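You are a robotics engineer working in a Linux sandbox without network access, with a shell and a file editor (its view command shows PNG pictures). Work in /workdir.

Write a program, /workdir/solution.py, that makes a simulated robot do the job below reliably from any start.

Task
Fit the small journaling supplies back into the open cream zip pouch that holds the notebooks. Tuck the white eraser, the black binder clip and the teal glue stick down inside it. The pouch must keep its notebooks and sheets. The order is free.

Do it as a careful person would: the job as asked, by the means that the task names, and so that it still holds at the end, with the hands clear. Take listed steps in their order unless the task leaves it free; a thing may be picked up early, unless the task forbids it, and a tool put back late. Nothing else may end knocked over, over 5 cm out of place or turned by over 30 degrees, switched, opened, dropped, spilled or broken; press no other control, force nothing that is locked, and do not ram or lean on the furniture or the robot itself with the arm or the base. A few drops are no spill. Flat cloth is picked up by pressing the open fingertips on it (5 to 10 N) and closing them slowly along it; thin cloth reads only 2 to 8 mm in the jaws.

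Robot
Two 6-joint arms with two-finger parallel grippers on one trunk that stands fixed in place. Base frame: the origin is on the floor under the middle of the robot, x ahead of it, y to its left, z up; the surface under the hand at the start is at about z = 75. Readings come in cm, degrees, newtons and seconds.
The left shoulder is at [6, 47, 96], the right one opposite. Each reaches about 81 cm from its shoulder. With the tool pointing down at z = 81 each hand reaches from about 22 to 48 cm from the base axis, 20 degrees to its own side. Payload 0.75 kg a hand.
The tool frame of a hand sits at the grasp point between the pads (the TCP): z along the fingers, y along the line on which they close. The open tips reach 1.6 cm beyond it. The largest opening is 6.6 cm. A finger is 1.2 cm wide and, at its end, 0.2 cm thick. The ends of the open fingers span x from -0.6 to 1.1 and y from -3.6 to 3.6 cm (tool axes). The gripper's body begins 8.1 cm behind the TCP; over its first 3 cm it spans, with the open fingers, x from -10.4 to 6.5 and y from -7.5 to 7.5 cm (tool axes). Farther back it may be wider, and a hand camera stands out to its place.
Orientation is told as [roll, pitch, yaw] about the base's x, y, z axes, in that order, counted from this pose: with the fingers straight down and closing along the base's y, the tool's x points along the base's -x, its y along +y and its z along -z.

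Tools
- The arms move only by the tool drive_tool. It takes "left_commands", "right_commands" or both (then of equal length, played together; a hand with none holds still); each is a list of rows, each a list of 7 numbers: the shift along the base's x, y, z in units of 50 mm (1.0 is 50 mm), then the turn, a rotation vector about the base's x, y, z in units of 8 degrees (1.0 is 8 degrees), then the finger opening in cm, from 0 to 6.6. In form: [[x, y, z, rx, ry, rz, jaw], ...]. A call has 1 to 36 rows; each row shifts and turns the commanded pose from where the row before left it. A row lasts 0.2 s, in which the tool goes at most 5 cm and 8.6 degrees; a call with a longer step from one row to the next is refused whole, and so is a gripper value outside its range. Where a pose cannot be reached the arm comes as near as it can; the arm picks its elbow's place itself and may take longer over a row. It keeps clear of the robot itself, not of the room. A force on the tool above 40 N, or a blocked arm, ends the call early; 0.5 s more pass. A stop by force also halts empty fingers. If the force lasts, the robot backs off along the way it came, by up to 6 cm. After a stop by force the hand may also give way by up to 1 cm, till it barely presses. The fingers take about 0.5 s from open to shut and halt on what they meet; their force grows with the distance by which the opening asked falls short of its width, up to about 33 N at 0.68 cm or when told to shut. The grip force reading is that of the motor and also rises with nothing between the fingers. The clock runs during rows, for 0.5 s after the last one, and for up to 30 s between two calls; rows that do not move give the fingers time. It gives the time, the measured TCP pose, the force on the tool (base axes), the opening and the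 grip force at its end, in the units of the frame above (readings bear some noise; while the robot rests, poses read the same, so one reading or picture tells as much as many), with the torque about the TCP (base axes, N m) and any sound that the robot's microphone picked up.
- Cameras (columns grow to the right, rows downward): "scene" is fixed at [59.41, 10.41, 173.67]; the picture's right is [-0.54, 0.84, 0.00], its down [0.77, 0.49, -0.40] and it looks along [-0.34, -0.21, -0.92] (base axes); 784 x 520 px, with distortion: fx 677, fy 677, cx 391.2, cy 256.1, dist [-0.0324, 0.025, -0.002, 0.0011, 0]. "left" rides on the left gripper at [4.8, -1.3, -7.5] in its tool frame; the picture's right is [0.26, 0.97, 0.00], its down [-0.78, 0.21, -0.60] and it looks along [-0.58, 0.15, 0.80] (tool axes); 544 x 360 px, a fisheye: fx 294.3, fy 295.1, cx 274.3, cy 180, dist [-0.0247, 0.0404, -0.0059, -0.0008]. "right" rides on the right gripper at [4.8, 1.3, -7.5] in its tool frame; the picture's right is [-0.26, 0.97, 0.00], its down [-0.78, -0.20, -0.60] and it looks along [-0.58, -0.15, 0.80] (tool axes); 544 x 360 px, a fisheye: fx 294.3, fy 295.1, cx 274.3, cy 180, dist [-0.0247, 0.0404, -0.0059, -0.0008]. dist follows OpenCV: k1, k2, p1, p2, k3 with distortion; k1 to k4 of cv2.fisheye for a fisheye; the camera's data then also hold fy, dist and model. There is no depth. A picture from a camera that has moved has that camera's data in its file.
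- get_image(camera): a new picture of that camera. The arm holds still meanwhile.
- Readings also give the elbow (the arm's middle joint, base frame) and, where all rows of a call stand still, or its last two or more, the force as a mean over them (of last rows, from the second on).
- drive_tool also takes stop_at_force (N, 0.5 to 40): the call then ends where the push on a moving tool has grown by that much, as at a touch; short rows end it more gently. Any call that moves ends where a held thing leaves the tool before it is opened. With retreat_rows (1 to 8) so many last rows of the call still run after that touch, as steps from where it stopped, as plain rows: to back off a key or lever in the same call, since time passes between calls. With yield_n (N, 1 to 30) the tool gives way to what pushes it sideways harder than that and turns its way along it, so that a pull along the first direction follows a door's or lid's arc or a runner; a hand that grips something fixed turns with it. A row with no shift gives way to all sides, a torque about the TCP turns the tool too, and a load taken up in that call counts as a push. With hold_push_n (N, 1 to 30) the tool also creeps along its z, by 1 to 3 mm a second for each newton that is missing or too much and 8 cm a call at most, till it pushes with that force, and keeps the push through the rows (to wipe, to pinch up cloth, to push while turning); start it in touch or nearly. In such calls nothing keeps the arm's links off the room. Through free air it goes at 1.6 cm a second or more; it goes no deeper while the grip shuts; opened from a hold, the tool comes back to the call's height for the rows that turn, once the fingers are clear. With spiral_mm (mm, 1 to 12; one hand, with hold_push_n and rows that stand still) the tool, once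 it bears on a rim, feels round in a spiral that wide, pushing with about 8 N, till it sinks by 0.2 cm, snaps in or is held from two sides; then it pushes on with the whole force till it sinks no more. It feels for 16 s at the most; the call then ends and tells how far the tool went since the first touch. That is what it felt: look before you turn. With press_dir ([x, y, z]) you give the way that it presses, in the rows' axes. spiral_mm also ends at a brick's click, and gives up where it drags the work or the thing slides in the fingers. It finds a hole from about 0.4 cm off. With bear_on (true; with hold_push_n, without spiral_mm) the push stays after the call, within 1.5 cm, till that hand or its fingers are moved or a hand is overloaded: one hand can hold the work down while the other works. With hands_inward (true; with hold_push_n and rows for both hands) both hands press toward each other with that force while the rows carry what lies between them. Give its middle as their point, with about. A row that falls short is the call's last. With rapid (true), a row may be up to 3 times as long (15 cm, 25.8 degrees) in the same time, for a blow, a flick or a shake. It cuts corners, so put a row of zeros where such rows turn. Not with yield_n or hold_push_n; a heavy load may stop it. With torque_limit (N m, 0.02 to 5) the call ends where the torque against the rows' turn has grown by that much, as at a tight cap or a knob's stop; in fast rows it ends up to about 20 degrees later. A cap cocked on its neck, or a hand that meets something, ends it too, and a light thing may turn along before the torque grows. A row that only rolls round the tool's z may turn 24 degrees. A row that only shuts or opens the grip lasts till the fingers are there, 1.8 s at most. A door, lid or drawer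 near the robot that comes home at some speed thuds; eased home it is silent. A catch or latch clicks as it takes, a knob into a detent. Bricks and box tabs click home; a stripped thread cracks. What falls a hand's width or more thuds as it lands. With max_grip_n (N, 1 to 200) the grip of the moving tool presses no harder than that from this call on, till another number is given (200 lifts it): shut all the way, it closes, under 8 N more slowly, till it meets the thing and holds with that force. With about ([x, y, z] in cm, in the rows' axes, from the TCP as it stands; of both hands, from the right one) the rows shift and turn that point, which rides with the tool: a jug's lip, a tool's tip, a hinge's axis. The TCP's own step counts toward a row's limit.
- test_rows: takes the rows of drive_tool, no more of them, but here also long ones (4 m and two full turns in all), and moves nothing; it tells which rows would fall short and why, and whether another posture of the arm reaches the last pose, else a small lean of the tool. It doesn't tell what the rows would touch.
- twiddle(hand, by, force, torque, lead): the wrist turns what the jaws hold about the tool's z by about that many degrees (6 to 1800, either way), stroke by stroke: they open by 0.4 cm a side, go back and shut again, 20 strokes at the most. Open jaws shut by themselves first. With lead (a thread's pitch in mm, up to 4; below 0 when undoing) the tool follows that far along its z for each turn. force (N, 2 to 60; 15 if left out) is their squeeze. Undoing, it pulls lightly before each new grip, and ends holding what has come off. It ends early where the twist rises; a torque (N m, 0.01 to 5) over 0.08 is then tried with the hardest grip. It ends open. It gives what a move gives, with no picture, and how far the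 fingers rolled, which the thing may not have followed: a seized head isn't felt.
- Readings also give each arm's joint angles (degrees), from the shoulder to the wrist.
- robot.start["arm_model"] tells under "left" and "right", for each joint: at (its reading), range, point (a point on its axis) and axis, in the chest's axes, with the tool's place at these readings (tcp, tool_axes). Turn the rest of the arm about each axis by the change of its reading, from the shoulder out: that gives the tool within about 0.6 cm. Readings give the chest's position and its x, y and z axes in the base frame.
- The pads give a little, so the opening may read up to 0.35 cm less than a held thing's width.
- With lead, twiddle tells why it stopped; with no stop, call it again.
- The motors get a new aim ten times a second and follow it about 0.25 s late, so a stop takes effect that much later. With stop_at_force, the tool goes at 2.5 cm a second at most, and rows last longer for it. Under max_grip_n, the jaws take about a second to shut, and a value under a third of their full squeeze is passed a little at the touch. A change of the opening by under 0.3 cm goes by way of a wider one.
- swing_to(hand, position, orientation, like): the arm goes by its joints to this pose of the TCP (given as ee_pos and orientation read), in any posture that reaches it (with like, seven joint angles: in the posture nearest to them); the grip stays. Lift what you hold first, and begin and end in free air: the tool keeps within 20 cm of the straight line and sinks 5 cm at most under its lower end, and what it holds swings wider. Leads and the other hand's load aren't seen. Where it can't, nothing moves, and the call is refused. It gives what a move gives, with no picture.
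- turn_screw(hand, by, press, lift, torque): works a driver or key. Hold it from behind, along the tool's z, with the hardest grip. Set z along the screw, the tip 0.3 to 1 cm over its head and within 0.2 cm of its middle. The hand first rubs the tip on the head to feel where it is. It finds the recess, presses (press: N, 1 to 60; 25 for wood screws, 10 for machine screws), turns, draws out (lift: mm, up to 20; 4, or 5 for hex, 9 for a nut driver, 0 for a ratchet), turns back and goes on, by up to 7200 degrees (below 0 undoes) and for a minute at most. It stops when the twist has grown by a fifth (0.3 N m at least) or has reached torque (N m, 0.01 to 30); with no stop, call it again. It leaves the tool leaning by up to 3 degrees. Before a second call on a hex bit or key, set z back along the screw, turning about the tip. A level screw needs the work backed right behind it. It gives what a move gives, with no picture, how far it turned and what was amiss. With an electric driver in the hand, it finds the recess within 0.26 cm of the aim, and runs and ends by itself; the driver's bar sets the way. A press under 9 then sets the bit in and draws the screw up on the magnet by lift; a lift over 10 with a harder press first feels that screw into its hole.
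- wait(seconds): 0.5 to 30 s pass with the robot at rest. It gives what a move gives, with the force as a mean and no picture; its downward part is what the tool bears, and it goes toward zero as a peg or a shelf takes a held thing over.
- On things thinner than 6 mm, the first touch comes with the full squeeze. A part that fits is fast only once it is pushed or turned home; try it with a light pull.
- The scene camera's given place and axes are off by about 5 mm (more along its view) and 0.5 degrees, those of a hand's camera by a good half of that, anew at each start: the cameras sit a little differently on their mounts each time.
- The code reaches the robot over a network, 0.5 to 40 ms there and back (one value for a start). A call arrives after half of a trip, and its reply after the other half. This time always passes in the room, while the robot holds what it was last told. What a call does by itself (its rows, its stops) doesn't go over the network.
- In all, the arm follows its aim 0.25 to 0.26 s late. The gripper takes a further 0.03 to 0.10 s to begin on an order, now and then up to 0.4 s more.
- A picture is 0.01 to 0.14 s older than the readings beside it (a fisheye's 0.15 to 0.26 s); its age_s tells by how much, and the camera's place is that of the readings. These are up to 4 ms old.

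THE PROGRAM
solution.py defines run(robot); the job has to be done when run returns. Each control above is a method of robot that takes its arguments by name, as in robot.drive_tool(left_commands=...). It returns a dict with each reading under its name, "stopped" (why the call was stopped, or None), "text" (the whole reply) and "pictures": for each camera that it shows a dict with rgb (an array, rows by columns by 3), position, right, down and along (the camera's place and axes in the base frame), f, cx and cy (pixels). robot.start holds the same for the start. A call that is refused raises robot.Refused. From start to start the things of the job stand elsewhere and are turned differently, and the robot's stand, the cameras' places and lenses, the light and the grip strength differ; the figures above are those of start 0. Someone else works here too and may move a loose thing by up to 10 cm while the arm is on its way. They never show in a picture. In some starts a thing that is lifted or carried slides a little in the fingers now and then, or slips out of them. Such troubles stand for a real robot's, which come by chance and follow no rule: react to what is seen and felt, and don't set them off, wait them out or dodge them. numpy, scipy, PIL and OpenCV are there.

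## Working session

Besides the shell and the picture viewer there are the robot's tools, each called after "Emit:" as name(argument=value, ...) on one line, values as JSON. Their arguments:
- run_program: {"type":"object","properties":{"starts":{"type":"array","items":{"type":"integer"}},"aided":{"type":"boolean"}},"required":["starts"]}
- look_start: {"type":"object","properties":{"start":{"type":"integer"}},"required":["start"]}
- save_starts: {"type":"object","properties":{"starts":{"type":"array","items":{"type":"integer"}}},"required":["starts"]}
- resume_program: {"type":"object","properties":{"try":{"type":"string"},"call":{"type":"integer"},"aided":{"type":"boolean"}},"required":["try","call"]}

Start 0 reads:
time_s: 0.0
left_ee_pos: [28.3, 6.44, 106.32]
left_orientation: [0.7, 0.3, 0.0]
left_contact_force: [0.0, -0.3, 0.2]
left_ft_torque: [0.01, -0.01, -0.01]
left_finger_gap: 6.6
left_grip_force: 0.0
left_joint angles: [61.2, 22.4, 0.0, 58.4, 0.0, 100.0, 61.1]
left_elbow: [14.19, 32.2, 121.5]
right_ee_pos: [31.23, -16.74, 106.47]
right_orientation: [-0.4, 0.3, 0.0]
right_contact_force: [-1.0, 0.7, 0.3]
right_ft_torque: [-0.06, 0.01, 0.02]
right_finger_gap: 6.6
right_grip_force: 0.1
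right_joint angles: [50.2, 7.1, 0.0, 80.2, 0.0, 93.2, 50.1]
right_elbow: [12.2, -39.61, 125.0]
chest position: [-0.02, -0.01, 96.0]
chest axes: [[1.0, -0.0002, 0.0], [0.0002, 1.0, 0.0], [0.0, 0.0, 1.0]]
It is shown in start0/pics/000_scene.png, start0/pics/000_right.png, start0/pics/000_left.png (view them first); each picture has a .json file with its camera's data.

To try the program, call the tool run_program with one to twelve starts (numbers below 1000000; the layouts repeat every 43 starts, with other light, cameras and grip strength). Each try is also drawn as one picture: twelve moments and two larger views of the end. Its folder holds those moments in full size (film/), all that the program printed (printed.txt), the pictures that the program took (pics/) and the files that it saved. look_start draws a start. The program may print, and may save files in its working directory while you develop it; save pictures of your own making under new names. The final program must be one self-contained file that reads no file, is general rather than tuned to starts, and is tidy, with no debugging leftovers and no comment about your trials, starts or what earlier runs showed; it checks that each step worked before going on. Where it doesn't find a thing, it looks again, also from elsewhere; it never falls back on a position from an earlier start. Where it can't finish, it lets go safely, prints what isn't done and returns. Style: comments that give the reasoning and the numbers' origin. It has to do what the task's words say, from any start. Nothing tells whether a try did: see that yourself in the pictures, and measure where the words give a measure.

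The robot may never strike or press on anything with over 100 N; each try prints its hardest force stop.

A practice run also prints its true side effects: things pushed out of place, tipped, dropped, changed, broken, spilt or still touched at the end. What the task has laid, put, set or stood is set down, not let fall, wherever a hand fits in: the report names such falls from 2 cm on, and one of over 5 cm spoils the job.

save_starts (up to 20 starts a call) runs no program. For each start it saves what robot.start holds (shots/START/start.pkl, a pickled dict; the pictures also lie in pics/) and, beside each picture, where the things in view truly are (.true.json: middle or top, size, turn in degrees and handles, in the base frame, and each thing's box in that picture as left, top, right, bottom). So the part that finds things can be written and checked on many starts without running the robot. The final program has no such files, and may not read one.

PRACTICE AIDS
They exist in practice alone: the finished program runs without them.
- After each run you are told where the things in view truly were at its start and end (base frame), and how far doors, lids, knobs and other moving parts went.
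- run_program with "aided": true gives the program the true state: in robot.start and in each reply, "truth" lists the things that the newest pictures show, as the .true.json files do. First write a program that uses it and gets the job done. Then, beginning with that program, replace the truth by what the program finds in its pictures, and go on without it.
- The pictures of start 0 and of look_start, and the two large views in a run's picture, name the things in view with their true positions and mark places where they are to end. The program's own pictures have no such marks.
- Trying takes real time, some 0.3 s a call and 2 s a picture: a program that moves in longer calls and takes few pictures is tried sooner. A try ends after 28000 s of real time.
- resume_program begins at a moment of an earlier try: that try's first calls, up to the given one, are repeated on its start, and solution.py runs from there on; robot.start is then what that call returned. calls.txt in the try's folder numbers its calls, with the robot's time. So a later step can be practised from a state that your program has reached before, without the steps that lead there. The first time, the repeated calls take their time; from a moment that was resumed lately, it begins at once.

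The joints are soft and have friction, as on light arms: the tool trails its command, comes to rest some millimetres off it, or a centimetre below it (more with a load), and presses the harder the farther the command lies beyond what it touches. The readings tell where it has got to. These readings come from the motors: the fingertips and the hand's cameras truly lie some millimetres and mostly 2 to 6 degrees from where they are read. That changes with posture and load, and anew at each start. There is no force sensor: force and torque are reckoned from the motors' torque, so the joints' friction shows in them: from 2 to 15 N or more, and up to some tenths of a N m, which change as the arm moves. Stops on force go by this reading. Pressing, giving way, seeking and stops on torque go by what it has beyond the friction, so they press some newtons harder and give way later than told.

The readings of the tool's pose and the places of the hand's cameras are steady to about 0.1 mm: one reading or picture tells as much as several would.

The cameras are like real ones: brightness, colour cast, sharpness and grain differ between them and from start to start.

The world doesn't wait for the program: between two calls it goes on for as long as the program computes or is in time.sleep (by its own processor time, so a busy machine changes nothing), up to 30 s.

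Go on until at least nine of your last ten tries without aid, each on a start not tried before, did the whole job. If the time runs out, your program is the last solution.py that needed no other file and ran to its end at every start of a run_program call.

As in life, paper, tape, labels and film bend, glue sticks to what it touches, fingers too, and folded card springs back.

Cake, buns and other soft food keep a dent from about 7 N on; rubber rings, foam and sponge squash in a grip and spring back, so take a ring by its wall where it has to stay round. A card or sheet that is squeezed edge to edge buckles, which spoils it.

```bash
cd /workdir; ls -laR . | head -50; cat start0/pics/*.json
```

```text
.:
total 16
drwxr-xr-x  4 agent agent 4096 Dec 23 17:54 .
drwxr-xr-x 22 root  root  4096 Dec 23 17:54 ..
drwxr-xr-x  2 agent agent 4096 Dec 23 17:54 pics
drwxr-xr-x  3 agent agent 4096 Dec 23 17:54 start0

./pics:
total 8
drwxr-xr-x 2 agent agent 4096 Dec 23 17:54 .
drwxr-xr-x 4 agent agent 4096 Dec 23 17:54 ..

./start0:
total 12
drwxr-xr-x 3 agent agent 4096 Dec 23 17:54 .
drwxr-xr-x 4 agent agent 4096 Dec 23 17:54 ..
drwxr-xr-x 2 agent agent 4096 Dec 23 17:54 pics

./start0/pics:
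total 1140
drwxr-xr-x 2 agent agent   4096 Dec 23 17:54 .
drwxr-xr-x 3 agent agent   4096 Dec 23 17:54 ..
-rw-r--r-- 1 agent agent    272 Jan  1  1970 000_left.json
-rw-r--r-- 1 agent agent 232075 Jan  1  1970 000_left.png
-rw-r--r-- 1 agent agent    275 Jan  1  1970 000_right.json
-rw-r--r-- 1 agent agent 307641 Jan  1  1970 000_right.png
-rw-r--r-- 1 agent agent    273 Jan  1  1970 000_scene.json
-rw-r--r-- 1 agent agent 600235 Jan  1  1970 000_scene.png
{"position": [23.65, 5.08, 113.86], "right": [-0.2549, 0.9669, 0.0126], "down": [0.779, 0.1975, 0.5952], "along": [0.5729, 0.1615, -0.8036], "f": 294.3, "cx": 274.3, "cy": 180.0, "fy": 295.1, "dist": [-0.0247, 0.0404, -0.0059, -0.0008], "model": "fisheye", "age_s": 0.192}{"position": [26.49, -15.38, 114.02], "right": [0.2565, 0.9665, -0.0082], "down": [0.7784, -0.2015, 0.5945], "along": [0.573, -0.1589, -0.804], "f": 294.3, "cx": 274.3, "cy": 180.0, "fy": 295.1, "dist": [-0.0247, 0.0404, -0.0059, -0.0008], "model": "fisheye", "age_s": 0.225}{"position": [59.41, 10.41, 173.67], "right": [-0.5353, 0.8447, 0.0], "down": [0.7746, 0.4909, -0.3988], "along": [-0.3368, -0.2135, -0.9171], "f": 677.0, "cx": 391.2, "cy": 256.1, "fy": 677.0, "dist": [-0.0324, 0.025, -0.002, 0.0011, 0], "model": "radial", "age_s": 0.043}
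```

View /workdir/start0/pics/000_scene.png

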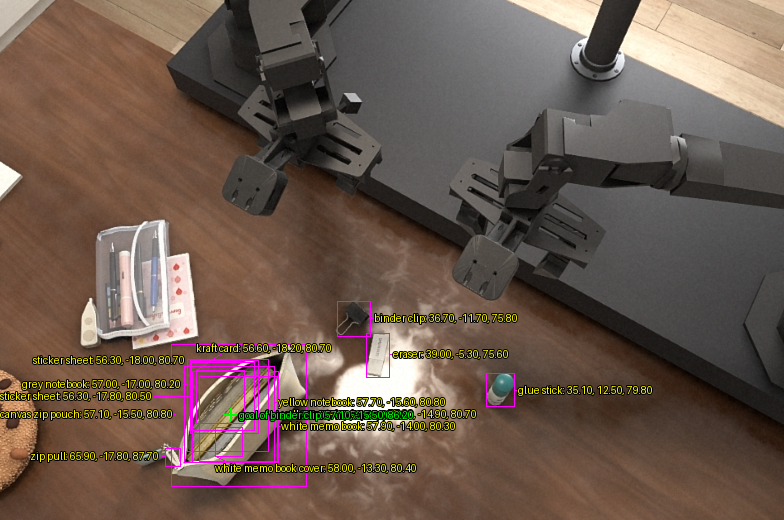

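View /workdir/start0/pics/000_left.png

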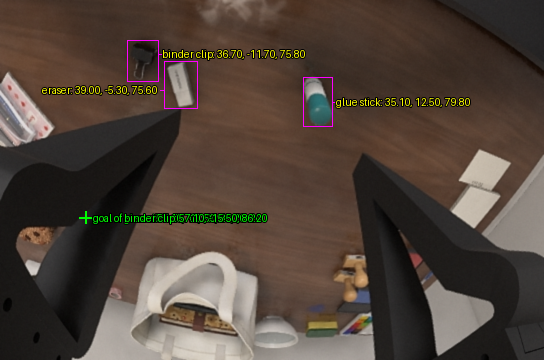

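View /workdir/start0/pics/000_right.png

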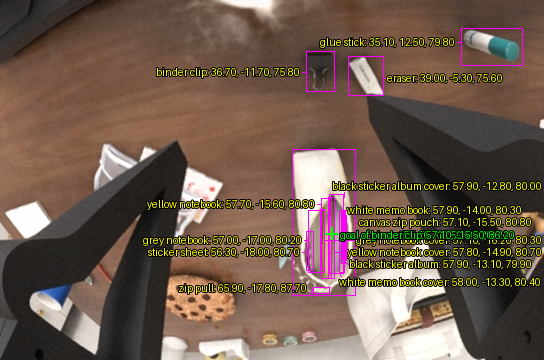

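Emit:
save_starts(starts=[0,1,2,3,4,5,6,7,8,9,10,11,12,13,14,15,16,17,18,19])

```text
shots/0: start.pkl, pics/000_scene.true.json, pics/000_right.true.json, pics/000_left.true.json
shots/1: start.pkl, pics/000_scene.true.json, pics/000_right.true.json, pics/000_left.true.json
shots/2: start.pkl, pics/000_scene.true.json, pics/000_right.true.json, pics/000_left.true.json
shots/3: start.pkl, pics/000_scene.true.json, pics/000_right.true.json, pics/000_left.true.json
shots/4: start.pkl, pics/000_scene.true.json, pics/000_right.true.json, pics/000_left.true.json
shots/5: start.pkl, pics/000_scene.true.json, pics/000_right.true.json, pics/000_left.true.json
shots/6: start.pkl, pics/000_scene.true.json, pics/000_right.true.json, pics/000_left.true.json
shots/7: start.pkl, pics/000_scene.true.json, pics/000_right.true.json, pics/000_left.true.json
shots/8: start.pkl, pics/000_scene.true.json, pics/000_right.true.json, pics/000_left.true.json
shots/9: start.pkl, pics/000_scene.true.json, pics/000_right.true.json, pics/000_left.true.json
shots/10: start.pkl, pics/000_scene.true.json, pics/000_right.true.json, pics/000_left.true.json
shots/11: start.pkl, pics/000_scene.true.json, pics/000_right.true.json, pics/000_left.true.json
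shots/12: start.pkl, pics/000_scene.true.json, pics/000_right.true.json, pics/000_left.true.json
shots/13: start.pkl, pics/000_scene.true.json, pics/000_right.true.json, pics/000_left.true.json
shots/14: start.pkl, pics/000_scene.true.json, pics/000_right.true.json, pics/000_left.true.json
shots/15: start.pkl, pics/000_scene.true.json, pics/000_right.true.json, pics/000_left.true.json
shots/16: start.pkl, pics/000_scene.true.json, pics/000_right.true.json, pics/000_left.true.json
shots/17: start.pkl, pics/000_scene.true.json, pics/000_right.true.json, pics/000_left.true.json
shots/18: start.pkl, pics/000_scene.true.json, pics/000_right.true.json, pics/000_left.true.json
shots/19: start.pkl, pics/000_scene.true.json, pics/000_right.true.json, pics/000_left.true.json
```

```bash
cd /workdir; ls -R shots | head -40; nproc; free -g; python3 -c "import sys,cv2,numpy,scipy;print(sys.version,cv2.__version__,numpy.__version__,scipy.__version__)"; pip list 2>/dev/null
```

```text
shots:
0
1
10
11
12
13
14
15
16
17
18
19
2
3
4
5
6
7
8
9

shots/0:
pics
start.pkl

shots/0/pics:
000_left.json
000_left.png
000_left.true.json
000_right.json
000_right.png
000_right.true.json
000_scene.json
000_scene.png
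000_scene.true.json

shots/1:
pics
start.pkl
2
               total        used        free      shared  buff/cache   available
Mem:               3           0           3           0           0           3
Swap:              0           0           0
3.13.15 (main, Aug  5 2026, 12:25:43) [GCC 15.3.0] 4.12.0 2.3.5 1.16.1
```

```bash
cd /workdir; cat shots/0/pics/000_scene.true.json; echo; python3 -c "
import pickle
s=pickle.load(open('shots/0/start.pkl','rb'))
for k,v in s.items():
    if k=='pictures':
        for c,p in v.items(): print(c,{a:(b if a!='rgb' else b.shape) for a,b in p.items()})
    else: print(k,v)
"
```

```text
{"time_s": 0.0, "things": [{"name": "glue stick", "centre": [35.1, 12.5, 79.8], "size": [2.5, 2.4, 9.7], "yaw": 152.0, "tilt": 0, "foot_top_z": [75.0, 84.7], "box": [486, 373, 514, 406]}, {"name": "canvas zip pouch", "centre": [57.1, -15.5, 80.8], "corners": [[65.9, -13.5, 75.0], [49.2, -11.3, 75.0], [48.3, -17.6, 75.1], [65.1, -19.9, 75.0]], "top_z": 87.8, "box": [171, 344, 306, 486]}, {"name": "eraser", "centre": [39.0, -5.3, 75.6], "size": [6.2, 2.2, 1.2], "yaw": 21.0, "tilt": 0, "foot_top_z": [75.0, 76.2], "box": [366, 333, 389, 377]}, {"name": "binder clip", "centre": [36.7, -11.7, 75.8], "size": [3.2, 5.3, 1.7], "yaw": -101.0, "tilt": 0, "foot_top_z": [75.0, 76.7], "box": [337, 301, 370, 336]}, {"name": "sticker sheet", "centre": [56.3, -18.0, 80.7], "corners": [[62.1, -18.5, 86.2], [50.6, -17.0, 86.2], [50.5, -17.3, 75.1], [62.0, -18.9, 75.1]], "top_z": 86.2, "own_corners": [[50.5, -17.3, 75.1], [62.0, -18.9, 75.1], [62.1, -18.5, 86.2], [50.6, -17.0, 86.2]], "lies_open": 0.1, "box": [191, 362, 254, 430]}, {"name": "sticker sheet", "centre": [56.3, -17.8, 80.5], "corners": [[62.4, -18.5, 85.9], [50.3, -16.9, 85.9], [50.2, -17.1, 75.1],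 [62.3, -18.7, 75.1]], "top_z": 85.9, "own_corners": [[50.2, -17.1, 75.1], [62.3, -18.7, 75.1], [62.4, -18.5, 85.9], [50.3, -16.9, 85.9]], "lies_open": 0.1, "box": [190, 360, 258, 433]}, {"name": "kraft card", "centre": [56.6, -18.2, 80.7], "corners": [[61.1, -18.5, 86.3], [52.2, -17.4, 86.3], [52.2, -17.8, 75.1], [61.1, -18.9, 75.1]], "top_z": 86.3, "own_corners": [[52.2, -17.8, 75.1], [61.1, -18.9, 75.1], [61.1, -18.5, 86.3], [52.2, -17.4, 86.3]], "lies_open": 0.12, "box": [196, 370, 244, 423]}, {"name": "grey notebook", "centre": [57.0, -17.0, 80.2], "size": [10.3, 14.4, 1.5], "yaw": 83.0, "tilt": 91, "foot_top_z": [75.1, 85.4], "box": [187, 359, 268, 451]}, {"name": "grey notebook cover", "centre": [57.1, -16.2, 80.3], "handles": [[57.2, -16.1, 85.2]], "moves": "turns", "axis": [-0.99, 0.13, 0.0], "pivot": [57.1, -16.2, 75.2], "now": -0.0, "shut_open": [0.0, 180.0]}, {"name": "yellow notebook cover", "centre": [57.8, -14.9, 80.7], "handles": [[57.8, -14.9, 85.7]], "moves": "turns", "axis": [-0.99, 0.13, 0.0], "pivot": [57.8, -15.0, 75.4], "now": 0.0, "shut_open": [0.0, 180.0], "box": [192, 371, 278, 462]}, {"name": "yellow notebook", "centre": [57.7, -15.6, 80.8], "size": [11.4, 15.6, 1.0], "yaw": 82.0, "tilt": 90, "foot_top_z": [75.1, 86.5], "box": [184, 366, 274, 462]}, {"name": "white memo book", "centre": [57.9, -14.0, 80.3], "size": [10.4, 14.6, 1.1], "yaw": -90.0, "tilt": 90, "foot_top_z": [75.1, 85.5], "box": [199, 376, 277, 461]}, {"name": "white memo book cover", "centre": [58.0, -13.3, 80.4], "handles": [[58.0, -13.4, 85.3]], "moves": "turns", "axis": [-0.99, 0.14, 0.0], "pivot": [58.0, -13.3, 75.2], "now": -0.0, "shut_open": [0.0, 180.0], "box": [215, 427, 242, 456]}, {"name": "black sticker album cover", "centre": [57.9, -12.8, 80.0], "handles": [[57.9, -12.9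, 84.5]], "moves": "turns", "axis": [-0.99, 0.13, 0.0], "pivot": [57.9, -12.8, 75.2], "now": -0.0, "shut_open": [0.0, 180.0]}, {"name": "black sticker album", "centre": [57.9, -13.1, 79.9], "size": [9.6, 12.8, 0.3], "yaw": -97.0, "tilt": 89, "foot_top_z": [75.1, 84.7]}, {"name": "zip pull", "centre": [65.9, -17.8, 87.7], "handles": [[65.8, -18.0, 87.7]], "moves": "turns", "axis": [0.95, -0.3, 0.05], "pivot": [66.3, -16.4, 87.9], "now": -5.5, "shut_open": [0.0, 25.0], "box": [165, 448, 180, 466]}]}
stopped None
text time_s: 0.0
left_ee_pos: [28.3, 6.44, 106.32]
left_orientation: [0.7, 0.3, 0.0]
left_contact_force: [0.0, -0.3, 0.2]
left_ft_torque: [0.01, -0.01, -0.01]
left_finger_gap: 6.6
left_grip_force: 0.0
left_joint angles: [61.2, 22.4, 0.0, 58.4, 0.0, 100.0, 61.1]
left_elbow: [14.19, 32.2, 121.5]
right_ee_pos: [31.23, -16.74, 106.47]
right_orientation: [-0.4, 0.3, 0.0]
right_contact_force: [-1.0, 0.7, 0.3]
right_ft_torque: [-0.06, 0.01, 0.02]
right_finger_gap: 6.6
right_grip_force: 0.1
right_joint angles: [50.2, 7.1, 0.0, 80.2, 0.0, 93.2, 50.1]
right_elbow: [12.2, -39.61, 125.0]
chest position: [-0.02, -0.01, 96.0]
chest axes: [[1.0, -0.0002, 0.0], [0.0002, 1.0, 0.0], [0.0, 0.0, 1.0]]
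time_s 0.0
left_ee_pos [28.3, 6.44, 106.32]
left_orientation [0.7, 0.3, 0.0]
left_contact_force [0.0, -0.3, 0.2]
left_ft_torque [0.01, -0.01, -0.01]
left_finger_gap 6.6
left_grip_force 0.0
left_joint angles [61.2, 22.4, 0.0, 58.4, 0.0, 100.0, 61.1]
left_elbow [14.19, 32.2, 121.5]
right_ee_pos [31.23, -16.74, 106.47]
right_orientation [-0.4, 0.3, 0.0]
right_contact_force [-1.0, 0.7, 0.3]
right_ft_torque [-0.06, 0.01, 0.02]
right_finger_gap 6.6
right_grip_force 0.1
right_joint angles [50.2, 7.1, 0.0, 80.2, 0.0, 93.2, 50.1]
right_elbow [12.2, -39.61, 125.0]
chest position [-0.02, -0.01, 96.0]
chest axes [[1.0, -0.0002, 0.0], [0.0002, 1.0, 0.0], [0.0, 0.0, 1.0]]
scene {'position': array([ 59.41,  10.41, 173.67]), 'right': array([-0.5353,  0.8447,  0.    ]), 'down': array([ 0.7746,  0.4909, -0.3988]), 'along': array([-0.3368, -0.2135, -0.9171]), 'f': 677.0, 'cx': 391.2, 'cy': 256.1, 'fy': 677.0, 'dist': array([-0.0324,  0.025 , -0.002 ,  0.0011,  0.    ]), 'model': 'radial', 'age_s': 0.043, 'rgb': (520, 784, 3)}
right {'position': array([ 26.49, -15.38, 114.02]), 'right': array([ 0.2565,  0.9665, -0.0082]), 'down': array([ 0.7784, -0.2015,  0.5945]), 'along': array([ 0.573 , -0.1589, -0.804 ]), 'f': 294.3, 'cx': 274.3, 'cy': 180.0, 'fy': 295.1, 'dist': array([-0.0247,  0.0404, -0.0059, -0.0008]), 'model': 'fisheye', 'age_s': 0.225, 'rgb': (360, 544, 3)}
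left {'position': array([ 23.65,   5.08, 113.86]), 'right': array([-0.2549,  0.9669,  0.0126]), 'down': array([0.779 , 0.1975, 0.5952]), 'along': array([ 0.5729,  0.1615, -0.8036]), 'f': 294.3, 'cx': 274.3, 'cy': 180.0, 'fy': 295.1, 'dist': array([-0.0247,  0.0404, -0.0059, -0.0008]), 'model': 'fisheye', 'age_s': 0.192, 'rgb': (360, 544, 3)}
arm_model {'left': {'at': [61.18, 22.39, 0.0, 58.4, 0.01, 99.98, 61.13], 'range': [[-175.0, 175.0], [-104.0, 70.0], [0.0, 0.0], [2.0, 178.0], [-175.0, 175.0], [-105.0, 126.0], [-175.0, 175.0]], 'point': [[6.0, 47.0, -4.81], [6.0, 47.0, 0.0], [6.0, 47.0, 0.0], [14.16, 32.16, 25.47], [23.68, 14.87, 28.67], [28.44, 6.22, 30.27], [28.37, 6.34, 19.8]], 'axis': [[0.0, 0.0, -1.0], [0.8762, 0.482, 0.0], [0.0, 0.0, 0.0], [0.8762, 0.482, 0.0], [-0.4758, 0.8649, -0.16], [0.8762, 0.482, -0.0001], [0.0066, -0.0117, 0.9999]], 'slides': [False, False, False, False, False, False, False], 'tcp': [28.31, 6.45, 10.3], 'tool_axes': [[-1.0, 0.0002, 0.0058], [0.0002, 0.9999, 0.0117], [-0.0058, 0.0117, -0.9999]]}, 'right': {'at': [50.21, 7.14, 0.0, 80.17, 0.01, 93.23, 50.12], 'range': [[-175.0, 175.0], [-104.0, 70.0], [0.0, 0.0], [2.0, 178.0], [-175.0, 175.0], [-105.0, 126.0], [-175.0, 175.0]], 'point': [[6.0, -47.0, -4.8], [6.0, -47.0, 0.0], [6.0, -47.0, 0.0], [12.17, -39.6, 29.03], [24.95, -24.25, 29.97], [31.35, -16.57, 30.44], [31.28, -16.65, 19.96]], 'axis': [[0.0, 0.0, 1.0], [-0.7683, 0.64, 0.0], [0.0, 0.0, 0.0], [-0.7683, 0.64, 0.0], [0.6393, 0.7675, 0.047], [-0.7683, 0.64, 0.0001], [-0.0061, -0.0071, -1.0]], 'slides': [False, False, False, False, False, False, False], 'tcp': [31.23, -16.71, 10.46], 'tool_axes': [[-1.0, -0.0007, 0.0053], [-0.0007, 1.0, -0.0071], [-0.0053, -0.0071, -1.0]]}}
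```

View /workdir/shots/0/pics/000_scene.png

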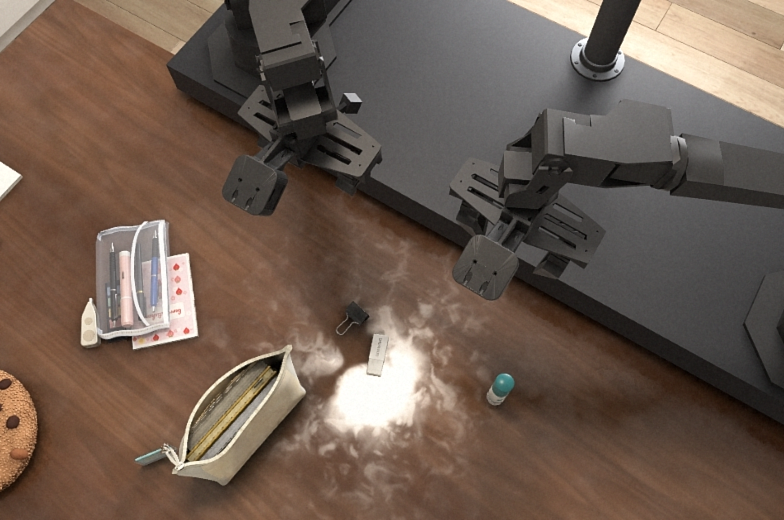

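Emit:
save_starts(starts=[20,21,22,23,24,25,26,27,28,29,30,31,32,33,34,35,36,37,38,39])

```text
shots/20: start.pkl, pics/000_scene.true.json, pics/000_right.true.json, pics/000_left.true.json
shots/21: start.pkl, pics/000_scene.true.json, pics/000_right.true.json, pics/000_left.true.json
shots/22: start.pkl, pics/000_scene.true.json, pics/000_right.true.json, pics/000_left.true.json
shots/23: start.pkl, pics/000_scene.true.json, pics/000_right.true.json, pics/000_left.true.json
shots/24: start.pkl, pics/000_scene.true.json, pics/000_right.true.json, pics/000_left.true.json
shots/25: start.pkl, pics/000_scene.true.json, pics/000_right.true.json, pics/000_left.true.json
shots/26: start.pkl, pics/000_scene.true.json, pics/000_right.true.json, pics/000_left.true.json
shots/27: start.pkl, pics/000_scene.true.json, pics/000_right.true.json, pics/000_left.true.json
shots/28: start.pkl, pics/000_scene.true.json, pics/000_right.true.json, pics/000_left.true.json
shots/29: start.pkl, pics/000_scene.true.json, pics/000_right.true.json, pics/000_left.true.json
shots/30: start.pkl, pics/000_scene.true.json, pics/000_right.true.json, pics/000_left.true.json
shots/31: start.pkl, pics/000_scene.true.json, pics/000_right.true.json, pics/000_left.true.json
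shots/32: start.pkl, pics/000_scene.true.json, pics/000_right.true.json, pics/000_left.true.json
shots/33: start.pkl, pics/000_scene.true.json, pics/000_right.true.json, pics/000_left.true.json
shots/34: start.pkl, pics/000_scene.true.json, pics/000_right.true.json, pics/000_left.true.json
shots/35: start.pkl, pics/000_scene.true.json, pics/000_right.true.json, pics/000_left.true.json
shots/36: start.pkl, pics/000_scene.true.json, pics/000_right.true.json, pics/000_left.true.json
shots/37: start.pkl, pics/000_scene.true.json, pics/000_right.true.json, pics/000_left.true.json
shots/38: start.pkl, pics/000_scene.true.json, pics/000_right.true.json, pics/000_left.true.json
shots/39: start.pkl, pics/000_scene.true.json, pics/000_right.true.json, pics/000_left.true.json
```

Emit:
save_starts(starts=[40,41,42,43,44,45,46,47,48,49,50,51,52,53,54,55,56,57,58,59])

```text
shots/40: start.pkl, pics/000_scene.true.json, pics/000_right.true.json, pics/000_left.true.json
shots/41: start.pkl, pics/000_scene.true.json, pics/000_right.true.json, pics/000_left.true.json
shots/42: start.pkl, pics/000_scene.true.json, pics/000_right.true.json, pics/000_left.true.json
shots/43: start.pkl, pics/000_scene.true.json, pics/000_right.true.json, pics/000_left.true.json
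shots/44: start.pkl, pics/000_scene.true.json, pics/000_right.true.json, pics/000_left.true.json
shots/45: start.pkl, pics/000_scene.true.json, pics/000_right.true.json, pics/000_left.true.json
shots/46: start.pkl, pics/000_scene.true.json, pics/000_right.true.json, pics/000_left.true.json
shots/47: start.pkl, pics/000_scene.true.json, pics/000_right.true.json, pics/000_left.true.json
shots/48: start.pkl, pics/000_scene.true.json, pics/000_right.true.json, pics/000_left.true.json
shots/49: start.pkl, pics/000_scene.true.json, pics/000_right.true.json, pics/000_left.true.json
shots/50: start.pkl, pics/000_scene.true.json, pics/000_right.true.json, pics/000_left.true.json
shots/51: start.pkl, pics/000_scene.true.json, pics/000_right.true.json, pics/000_left.true.json
shots/52: start.pkl, pics/000_scene.true.json, pics/000_right.true.json, pics/000_left.true.json
shots/53: start.pkl, pics/000_scene.true.json, pics/000_right.true.json, pics/000_left.true.json
shots/54: start.pkl, pics/000_scene.true.json, pics/000_right.true.json, pics/000_left.true.json
shots/55: start.pkl, pics/000_scene.true.json, pics/000_right.true.json, pics/000_left.true.json
shots/56: start.pkl, pics/000_scene.true.json, pics/000_right.true.json, pics/000_left.true.json
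shots/57: start.pkl, pics/000_scene.true.json, pics/000_right.true.json, pics/000_left.true.json
shots/58: start.pkl, pics/000_scene.true.json, pics/000_right.true.json, pics/000_left.true.json
shots/59: start.pkl, pics/000_scene.true.json, pics/000_right.true.json, pics/000_left.true.json
```

```bash
cd /workdir; mkdir -p dev view; cat > dev/truths.py <<'E'
import json,pickle,numpy as np,sys
for s in range(60):
    th={}
    for c in ('scene','left','right'):
        for t in json.load(open(f'shots/{s}/pics/000_{c}.true.json'))['things']:
            th.setdefault(t['name'],t)
    st=pickle.load(open(f'shots/{s}/start.pkl','rb'))
    p=th['canvas zip pouch']; c=np.array(p['corners'])
    d=c[0]-c[1]; e=c[1]-c[2]
    out=f"{s:2d} pouch {p['centre']} yaw {np.degrees(np.arctan2(d[1],d[0])):.0f} L{np.linalg.norm(d):.1f} W{np.linalg.norm(e):.1f} top {p['top_z']}"
    for n in ('glue stick','eraser','binder clip'):
        t=th.get(n)
        out+=f" | {n[:2]} {t['centre']} {t['size']} y{t['yaw']:.0f} t{t['tilt']}" if t else f' | {n} NONE'
    print(out)
E
python3 dev/truths.py
```

```text
 0 pouch [57.1, -15.5, 80.8] yaw -8 L16.8 W6.4 top 87.8 | gl [35.1, 12.5, 79.8] [2.5, 2.4, 9.7] y152 t0 | er [39.0, -5.3, 75.6] [6.2, 2.2, 1.2] y21 t0 | bi [36.7, -11.7, 75.8] [3.2, 5.3, 1.7] y-101 t0
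 1 pouch [67.1, -5.5, 80.8] yaw -8 L16.8 W6.4 top 87.8 | gl [31.9, 11.5, 79.8] [2.5, 2.4, 9.7] y-37 t0 | er [22.1, 4.1, 75.6] [6.2, 2.2, 1.2] y-95 t0 | bi [39.3, -12.8, 75.8] [3.2, 5.3, 1.7] y17 t0
 2 pouch [62.1, -0.5, 80.8] yaw -8 L16.8 W6.4 top 87.8 | gl [36.6, 18.6, 79.8] [2.5, 2.4, 9.7] y124 t0 | er [22.7, 17.5, 75.6] [6.2, 2.2, 1.2] y-91 t0 | bi [30.1, -13.0, 75.8] [3.2, 5.3, 1.7] y-140 t0
 3 pouch [57.1, -5.5, 80.8] yaw -8 L16.8 W6.4 top 87.8 | gl [34.6, 3.3, 79.8] [2.5, 2.4, 9.7] y26 t0 | er [32.2, -20.8, 75.6] [6.2, 2.2, 1.2] y-65 t0 | bi [35.0, -42.1, 75.8] [3.2, 5.3, 1.7] y72 t0
 4 pouch [57.1, -5.5, 80.8] yaw -8 L16.8 W6.4 top 87.8 | gl [20.8, 18.6, 79.8] [2.5, 2.4, 9.7] y-147 t0 | er [23.3, 6.3, 75.6] [6.2, 2.2, 1.2] y97 t0 | bi [42.2, 1.5, 75.8] [3.2, 5.3, 1.7] y16 t0
 5 pouch [67.1, -15.5, 80.8] yaw -8 L16.8 W6.4 top 87.8 | gl [44.6, 7.0, 79.8] [2.5, 2.4, 9.7] y-7 t0 | er [40.4, -6.0, 75.6] [6.2, 2.2, 1.2] y68 t0 | bi [25.3, -25.8, 75.8] [3.2, 5.3, 1.7] y146 t0
 6 pouch [57.1, -5.5, 80.8] yaw -8 L16.8 W6.4 top 87.8 | gl [30.6, 29.3, 79.8] [2.5, 2.4, 9.7] y20 t0 | er [41.6, -2.5, 75.6] [6.2, 2.2, 1.2] y123 t0 | bi [42.0, -13.4, 75.8] [3.2, 5.3, 1.7] y58 t0
 7 pouch [62.1, -0.5, 80.8] yaw -8 L16.8 W6.4 top 87.8 | gl [29.7, 17.6, 79.8] [2.5, 2.4, 9.7] y120 t0 | er [39.2, 2.4, 75.6] [6.2, 2.2, 1.2] y-164 t0 | bi [29.6, -21.2, 75.8] [3.2, 5.3, 1.7] y25 t0
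 8 pouch [62.1, -0.5, 80.8] yaw -8 L16.8 W6.4 top 87.8 | gl [33.9, 27.0, 79.8] [2.5, 2.4, 9.7] y112 t0 | er [27.1, 2.6, 75.6] [6.2, 2.2, 1.2] y-158 t0 | bi [29.1, -14.8, 75.8] [3.2, 5.3, 1.7] y-37 t0
 9 pouch [57.1, -0.5, 80.8] yaw -8 L16.8 W6.4 top 87.8 | gl [33.7, 13.7, 79.8] [2.5, 2.4, 9.7] y144 t0 | er [24.8, 11.2, 75.6] [6.2, 2.2, 1.2] y82 t0 | bi [32.6, -22.7, 75.8] [3.2, 5.3, 1.7] y-9 t0
10 pouch [57.1, -0.5, 80.8] yaw -8 L16.8 W6.4 top 87.8 | gl [41.9, 12.3, 79.8] [2.5, 2.4, 9.7] y-122 t0 | er [44.1, -10.4, 75.6] [6.2, 2.2, 1.2] y90 t0 | bi [40.5, -2.9, 75.8] [3.2, 5.3, 1.7] y103 t0
11 pouch [62.1, -0.5, 80.8] yaw -8 L16.8 W6.4 top 87.8 | gl [37.8, 35.1, 79.8] [2.5, 2.4, 9.7] y-127 t0 | er [31.5, -2.1, 75.6] [6.2, 2.2, 1.2] y-128 t0 | bi [23.5, 7.0, 75.8] [3.2, 5.3, 1.7] y-79 t0
12 pouch [62.1, -0.5, 80.8] yaw -8 L16.8 W6.4 top 87.8 | gl [43.1, 10.9, 79.8] [2.5, 2.4, 9.7] y-156 t0 | er [33.4, 7.8, 75.6] [6.2, 2.2, 1.2] y-64 t0 | bi [21.8, -13.8, 75.8] [3.2, 5.3, 1.7] y155 t0
13 pouch [62.1, -5.5, 80.8] yaw -8 L16.8 W6.4 top 87.8 | gl [40.0, 12.5, 79.8] [2.5, 2.4, 9.7] y-4 t0 | er [37.4, -28.1, 75.6] [6.2, 2.2, 1.2] y-41 t0 | bi [27.0, -27.3, 75.8] [3.2, 5.3, 1.7] y-53 t0
14 pouch [57.1, -5.5, 80.8] yaw -8 L16.8 W6.4 top 87.8 | gl [30.0, 20.8, 79.8] [2.5, 2.4, 9.7] y-174 t0 | er [36.3, -0.7, 75.6] [6.2, 2.2, 1.2] y-151 t0 | bi [31.4, -25.8, 75.8] [3.2, 5.3, 1.7] y80 t0
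15 pouch [62.1, -0.5, 80.8] yaw -8 L16.8 W6.4 top 87.8 | gl [48.4, 8.3, 79.8] [2.5, 2.4, 9.7] y-70 t0 | er [34.3, -6.3, 75.6] [6.2, 2.2, 1.2] y-84 t0 | bi [37.8, -26.5, 75.8] [3.2, 5.3, 1.7] y29 t0
16 pouch [57.1, -0.5, 80.8] yaw -8 L16.8 W6.4 top 87.8 | gl [47.3, 22.1, 79.8] [2.5, 2.4, 9.7] y-55 t0 | er [31.5, 8.3, 75.6] [6.2, 2.2, 1.2] y-106 t0 | bi [32.7, -11.9, 75.8] [3.2, 5.3, 1.7] y-43 t0
17 pouch [62.1, -0.5, 80.8] yaw -8 L16.8 W6.4 top 87.8 | gl [39.7, 17.1, 79.8] [2.5, 2.4, 9.7] y-39 t0 | er [37.2, -2.1, 75.6] [6.2, 2.2, 1.2] y135 t0 | bi [22.8, -21.2, 75.8] [3.2, 5.3, 1.7] y-75 t0
18 pouch [62.1, -0.5, 80.8] yaw -8 L16.8 W6.4 top 87.8 | gl [51.7, 25.0, 79.8] [2.5, 2.4, 9.7] y134 t0 | er [27.0, 17.4, 75.6] [6.2, 2.2, 1.2] y-27 t0 | bi [36.7, -15.1, 75.8] [3.2, 5.3, 1.7] y-159 t0
19 pouch [62.1, 4.5, 80.8] yaw -8 L16.8 W6.4 top 87.8 | gl [46.4, 13.8, 79.8] [2.5, 2.4, 9.7] y-53 t0 | er [35.0, 5.4, 75.6] [6.2, 2.2, 1.2] y-125 t0 | bi [24.5, 1.0, 75.8] [3.2, 5.3, 1.7] y-47 t0
20 pouch [62.1, -0.5, 80.8] yaw -8 L16.8 W6.4 top 87.8 | gl [40.3, 28.9, 79.8] [2.5, 2.4, 9.7] y26 t0 | er [35.2, 19.2, 75.6] [6.2, 2.2, 1.2] y-87 t0 | bi [48.2, -9.7, 75.8] [3.2, 5.3, 1.7] y-69 t0
21 pouch [67.1, -5.5, 80.8] yaw -8 L16.8 W6.4 top 87.8 | gl [37.3, 15.2, 79.8] [2.5, 2.4, 9.7] y60 t0 | er [32.3, -14.4, 75.6] [6.2, 2.2, 1.2] y112 t0 | bi [24.8, -28.6, 75.8] [3.2, 5.3, 1.7] y118 t0
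22 pouch [57.1, -5.5, 80.8] yaw -8 L16.8 W6.4 top 87.8 | gl [26.8, 17.7, 79.8] [2.5, 2.4, 9.7] y-149 t0 | er [38.0, -8.5, 75.6] [6.2, 2.2, 1.2] y-121 t0 | bi [27.7, 5.2, 75.8] [3.2, 5.3, 1.7] y131 t0
23 pouch [62.1, -5.5, 80.8] yaw -8 L16.8 W6.4 top 87.8 | gl [29.5, 16.4, 79.8] [2.5, 2.4, 9.7] y59 t0 | er [41.9, 20.7, 75.6] [6.2, 2.2, 1.2] y-15 t0 | bi [29.9, -8.9, 75.8] [3.2, 5.3, 1.7] y13 t0
24 pouch [62.1, -5.5, 80.8] yaw -8 L16.8 W6.4 top 87.8 | gl [35.7, 8.4, 79.8] [2.5, 2.4, 9.7] y36 t0 | er [32.3, 1.4, 75.6] [6.2, 2.2, 1.2] y-104 t0 | bi [44.1, -11.7, 75.8] [3.2, 5.3, 1.7] y9 t0
25 pouch [62.1, 4.5, 80.8] yaw -8 L16.8 W6.4 top 87.8 | gl [31.1, 30.0, 79.8] [2.5, 2.4, 9.7] y138 t0 | er [46.7, 18.6, 75.6] [6.2, 2.2, 1.2] y-79 t0 | bi [25.5, 8.2, 75.8] [3.2, 5.3, 1.7] y-179 t0
26 pouch [58.4, 29.4, 80.8] yaw 37 L17.0 W6.4 top 87.8 | gl [36.1, 26.6, 79.8] [2.5, 2.4, 9.7] y-1 t0 | er [32.5, 1.8, 75.6] [6.2, 2.2, 1.2] y-135 t0 | bi [57.2, -16.8, 75.8] [3.2, 5.3, 1.7] y76 t0
27 pouch [62.1, -0.5, 80.8] yaw -8 L16.8 W6.4 top 87.8 | gl [51.4, 9.5, 79.8] [2.5, 2.4, 9.7] y-78 t0 | er [41.4, 5.2, 75.6] [6.2, 2.2, 1.2] y84 t0 | bi [46.1, -6.5, 75.8] [3.2, 5.3, 1.7] y-31 t0
28 pouch [57.1, 4.5, 80.8] yaw -8 L16.8 W6.4 top 87.8 | gl [44.3, 38.4, 79.8] [2.5, 2.4, 9.7] y-56 t0 | er [24.3, 8.4, 75.6] [6.2, 2.2, 1.2] y-148 t0 | bi [37.3, -3.4, 75.8] [3.2, 5.3, 1.7] y101 t0
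29 pouch [67.1, -5.5, 80.8] yaw -8 L16.8 W6.4 top 87.8 | gl [30.6, 19.3, 79.8] [2.5, 2.4, 9.7] y56 t0 | er [32.9, -11.4, 75.6] [6.2, 2.2, 1.2] y-108 t0 | bi [26.5, -22.4, 75.8] [3.2, 5.3, 1.7] y-142 t0
30 pouch [62.1, -0.5, 80.8] yaw -8 L16.8 W6.4 top 87.8 | gl [51.5, 23.2, 79.8] [2.5, 2.4, 9.7] y-30 t0 | er [26.2, 8.4, 75.6] [6.2, 2.2, 1.2] y34 t0 | bi [25.2, -9.6, 75.8] [3.2, 5.3, 1.7] y72 t0
31 pouch [57.1, -5.5, 80.8] yaw -8 L16.8 W6.4 top 87.8 | gl [45.3, 9.8, 79.8] [2.5, 2.4, 9.7] y69 t0 | er [43.3, -8.3, 75.6] [6.2, 2.2, 1.2] y-151 t0 | bi [34.3, -27.1, 75.8] [3.2, 5.3, 1.7] y114 t0
32 pouch [67.1, -5.5, 80.8] yaw -8 L16.8 W6.4 top 87.8 | gl [44.9, -1.5, 79.8] [2.5, 2.4, 9.7] y-78 t0 | er [46.0, -8.8, 75.6] [6.2, 2.2, 1.2] y-175 t0 | bi [31.2, -23.1, 75.8] [3.2, 5.3, 1.7] y178 t0
33 pouch [67.1, -15.5, 80.8] yaw -8 L16.8 W6.4 top 87.8 | gl [49.3, 8.5, 79.8] [2.5, 2.4, 9.7] y-167 t0 | er [32.5, -3.9, 75.6] [6.2, 2.2, 1.2] y-86 t0 | bi [30.6, -16.7, 75.8] [3.2, 5.3, 1.7] y-89 t0
34 pouch [57.1, -5.5, 80.8] yaw -8 L16.8 W6.4 top 87.8 | gl [39.8, 21.0, 79.8] [2.5, 2.4, 9.7] y19 t0 | er [37.2, 14.0, 75.6] [6.2, 2.2, 1.2] y176 t0 | bi [24.5, -17.0, 75.8] [3.2, 5.3, 1.7] y147 t0
35 pouch [58.4, 36.5, 80.8] yaw 37 L16.9 W6.4 top 87.8 | gl [35.6, 26.0, 79.8] [2.5, 2.4, 9.7] y131 t0 | er [29.8, 5.7, 75.6] [6.2, 2.2, 1.2] y-100 t0 | bi [47.2, 9.2, 75.8] [3.2, 5.3, 1.7] y-132 t0
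36 pouch [62.1, 4.5, 80.8] yaw -8 L16.8 W6.4 top 87.8 | gl [47.5, 27.8, 79.8] [2.5, 2.4, 9.7] y-164 t0 | er [39.5, 15.0, 75.6] [6.2, 2.2, 1.2] y-111 t0 | bi [27.5, -4.5, 75.8] [3.2, 5.3, 1.7] y172 t0
37 pouch [62.1, -5.5, 80.8] yaw -8 L16.8 W6.4 top 87.8 | gl [57.6, 13.2, 79.8] [2.5, 2.4, 9.7] y-160 t0 | er [39.5, -1.3, 75.6] [6.2, 2.2, 1.2] y-93 t0 | bi [38.2, -23.4, 75.8] [3.2, 5.3, 1.7] y-36 t0
38 pouch [67.1, -5.5, 80.8] yaw -8 L16.8 W6.4 top 87.8 | gl [46.1, 30.2, 79.8] [2.5, 2.4, 9.7] y-106 t0 | er [47.2, 13.6, 75.6] [6.2, 2.2, 1.2] y-5 t0 | bi [30.9, -9.1, 75.8] [3.2, 5.3, 1.7] y9 t0
39 pouch [62.1, -0.5, 80.8] yaw -8 L16.8 W6.4 top 87.8 | gl [43.3, 26.3, 79.8] [2.5, 2.4, 9.7] y-136 t0 | er [39.8, 4.2, 75.6] [6.2, 2.2, 1.2] y-177 t0 | bi [45.2, -7.6, 75.8] [3.2, 5.3, 1.7] y86 t0
40 pouch [67.1, -5.5, 80.8] yaw -8 L16.8 W6.4 top 87.8 | gl [23.6, 10.3, 79.8] [2.5, 2.4, 9.7] y41 t0 | er [34.0, 3.1, 75.6] [6.2, 2.2, 1.2] y-118 t0 | bi [34.2, -25.4, 75.8] [3.2, 5.3, 1.7] y65 t0
41 pouch [40.8, 47.1, 80.8] yaw 37 L16.9 W6.4 top 87.8 | gl [24.1, 27.8, 79.8] [2.5, 2.4, 9.7] y51 t0 | er [23.9, 10.9, 75.6] [6.2, 2.2, 1.2] y-172 t0 | bi [53.0, 0.1, 75.8] [3.2, 5.3, 1.7] y-4 t0
42 pouch [57.1, -5.5, 80.8] yaw -8 L16.8 W6.4 top 87.8 | gl [42.7, 21.6, 79.8] [2.5, 2.4, 9.7] y-51 t0 | er [30.9, -5.4, 75.6] [6.2, 2.2, 1.2] y53 t0 | bi [20.7, -11.7, 75.8] [3.2, 5.3, 1.7] y127 t0
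43 pouch [57.1, -15.5, 80.8] yaw -8 L16.8 W6.4 top 87.8 | gl [35.1, 12.5, 79.8] [2.5, 2.4, 9.7] y152 t0 | er [39.0, -5.3, 75.6] [6.2, 2.2, 1.2] y21 t0 | bi [36.7, -11.7, 75.8] [3.2, 5.3, 1.7] y-101 t0
44 pouch [67.1, -5.5, 80.8] yaw -8 L16.8 W6.4 top 87.8 | gl [31.9, 11.5, 79.8] [2.5, 2.4, 9.7] y-37 t0 | er [22.1, 4.1, 75.6] [6.2, 2.2, 1.2] y-95 t0 | bi [39.3, -12.8, 75.8] [3.2, 5.3, 1.7] y17 t0
45 pouch [62.1, -0.5, 80.8] yaw -8 L16.8 W6.4 top 87.8 | gl [36.6, 18.6, 79.8] [2.5, 2.4, 9.7] y123 t0 | er [22.7, 17.5, 75.6] [6.2, 2.2, 1.2] y-91 t0 | bi [30.1, -13.0, 75.8] [3.2, 5.3, 1.7] y-140 t0
46 pouch [57.1, -5.5, 80.8] yaw -8 L16.8 W6.4 top 87.8 | gl [34.6, 3.3, 79.8] [2.5, 2.4, 9.7] y26 t0 | er [32.2, -20.8, 75.6] [6.2, 2.2, 1.2] y-65 t0 | bi [35.0, -42.1, 75.8] [3.2, 5.3, 1.7] y72 t0
47 pouch [57.1, -5.5, 80.8] yaw -8 L16.8 W6.4 top 87.8 | gl [20.8, 18.6, 79.8] [2.5, 2.4, 9.7] y-147 t0 | er [23.3, 6.3, 75.6] [6.2, 2.2, 1.2] y97 t0 | bi [42.2, 1.5, 75.8] [3.2, 5.3, 1.7] y16 t0
48 pouch [67.1, -15.5, 80.8] yaw -8 L16.8 W6.4 top 87.8 | gl [44.6, 7.0, 79.8] [2.5, 2.4, 9.7] y-7 t0 | er [40.4, -6.0, 75.6] [6.2, 2.2, 1.2] y68 t0 | bi [25.3, -25.8, 75.8] [3.2, 5.3, 1.7] y146 t0
49 pouch [57.1, -5.5, 80.8] yaw -8 L16.8 W6.4 top 87.8 | gl [30.6, 29.3, 79.8] [2.5, 2.4, 9.7] y20 t0 | er [41.6, -2.5, 75.6] [6.2, 2.2, 1.2] y123 t0 | bi [42.0, -13.4, 75.8] [3.2, 5.3, 1.7] y58 t0
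50 pouch [62.1, -0.5, 80.8] yaw -8 L16.8 W6.4 top 87.8 | gl [29.7, 17.6, 79.8] [2.5, 2.4, 9.7] y120 t0 | er [39.2, 2.4, 75.6] [6.2, 2.2, 1.2] y-164 t0 | bi [29.6, -21.2, 75.8] [3.2, 5.3, 1.7] y25 t0
51 pouch [62.1, -0.5, 80.8] yaw -8 L16.8 W6.4 top 87.8 | gl [33.9, 27.0, 79.8] [2.5, 2.4, 9.7] y112 t0 | er [27.1, 2.6, 75.6] [6.2, 2.2, 1.2] y-158 t0 | bi [29.1, -14.8, 75.8] [3.2, 5.3, 1.7] y-36 t0
52 pouch [57.1, -0.5, 80.8] yaw -8 L16.8 W6.4 top 87.8 | gl [33.7, 13.7, 79.8] [2.5, 2.4, 9.7] y144 t0 | er [24.8, 11.2, 75.6] [6.2, 2.2, 1.2] y82 t0 | bi [32.6, -22.7, 75.8] [3.2, 5.3, 1.7] y-9 t0
53 pouch [57.1, -0.5, 80.8] yaw -8 L16.8 W6.4 top 87.8 | gl [41.9, 12.3, 79.8] [2.5, 2.4, 9.7] y-122 t0 | er [44.1, -10.4, 75.6] [6.2, 2.2, 1.2] y90 t0 | bi [40.5, -2.9, 75.8] [3.2, 5.3, 1.7] y103 t0
54 pouch [62.1, -0.5, 80.8] yaw -8 L16.8 W6.4 top 87.8 | gl [37.8, 35.1, 79.8] [2.5, 2.4, 9.7] y-127 t0 | er [31.5, -2.1, 75.6] [6.2, 2.2, 1.2] y-128 t0 | bi [23.5, 7.0, 75.8] [3.2, 5.3, 1.7] y-79 t0
55 pouch [62.1, -0.5, 80.8] yaw -8 L16.8 W6.4 top 87.8 | gl [43.1, 10.9, 79.8] [2.5, 2.4, 9.7] y-156 t0 | er [33.4, 7.8, 75.6] [6.2, 2.2, 1.2] y-64 t0 | bi [21.8, -13.8, 75.8] [3.2, 5.3, 1.7] y155 t0
56 pouch [62.1, -5.5, 80.8] yaw -8 L16.8 W6.4 top 87.8 | gl [40.0, 12.5, 79.8] [2.5, 2.4, 9.7] y-4 t0 | er [37.4, -28.1, 75.6] [6.2, 2.2, 1.2] y-41 t0 | bi [27.0, -27.3, 75.8] [3.2, 5.3, 1.7] y-53 t0
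57 pouch [57.1, -5.5, 80.8] yaw -8 L16.8 W6.4 top 87.8 | gl [30.0, 20.8, 79.8] [2.5, 2.4, 9.7] y-174 t0 | er [36.3, -0.7, 75.6] [6.2, 2.2, 1.2] y-151 t0 | bi [31.4, -25.8, 75.8] [3.2, 5.3, 1.7] y80 t0
58 pouch [62.1, -0.5, 80.8] yaw -8 L16.8 W6.4 top 87.8 | gl [48.4, 8.3, 79.8] [2.5, 2.4, 9.7] y-70 t0 | er [34.3, -6.3, 75.6] [6.2, 2.2, 1.2] y-84 t0 | bi [37.8, -26.5, 75.8] [3.2, 5.3, 1.7] y29 t0
59 pouch [57.1, -0.5, 80.8] yaw -8 L16.8 W6.4 top 87.8 | gl [47.3, 22.1, 79.8] [2.5, 2.4, 9.7] y-54 t0 | er [31.5, 8.3, 75.6] [6.2, 2.2, 1.2] y-106 t0 | bi [32.7, -11.9, 75.8] [3.2, 5.3, 1.7] y-43 t0
```

```bash
cd /workdir; cat > dev/mont.py <<'E'
import cv2,numpy as np,sys
def mont(files,out,cols=3,scale=1.0,labels=None):
    ims=[cv2.imread(f) if isinstance(f,str) else f for f in files]
    ims=[cv2.resize(i,None,fx=scale,fy=scale,interpolation=cv2.INTER_AREA if scale<1 else cv2.INTER_CUBIC) for i in ims]
    h=max(i.shape[0] for i in ims); w=max(i.shape[1] for i in ims)
    rows=(len(ims)+cols-1)//cols
    M=np.zeros((rows*h,cols*w,3),np.uint8)
    for k,i in enumerate(ims):
        r,c=divmod(k,cols); M[r*h:r*h+i.shape[0],c*w:c*w+i.shape[1]]=i
        if labels: cv2.putText(M,str(labels[k]),(c*w+4,r*h+16),0,0.5,(0,255,255),1)
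    cv2.imwrite(out,M)
if __name__=='__main__':
    mont(sys.argv[4:],sys.argv[1],int(sys.argv[2]),float(sys.argv[3]),[f.split('/')[-1][:-4] for f in sys.argv[4:]])
E
python3 -c "
import sys; sys.path.insert(0,'dev')
from mont import mont
S=[1,2,3,4,5,11,20,26,35,41,19,37]
mont([f'shots/{s}/pics/000_scene.png' for s in S],'view/m1.png',3,0.75,S)
im=__import__('cv2').imread('shots/0/pics/000_scene.png')
mont([im[320:510,120:330]],'view/z.png',1,5)
"
```

```text
(no output)
```

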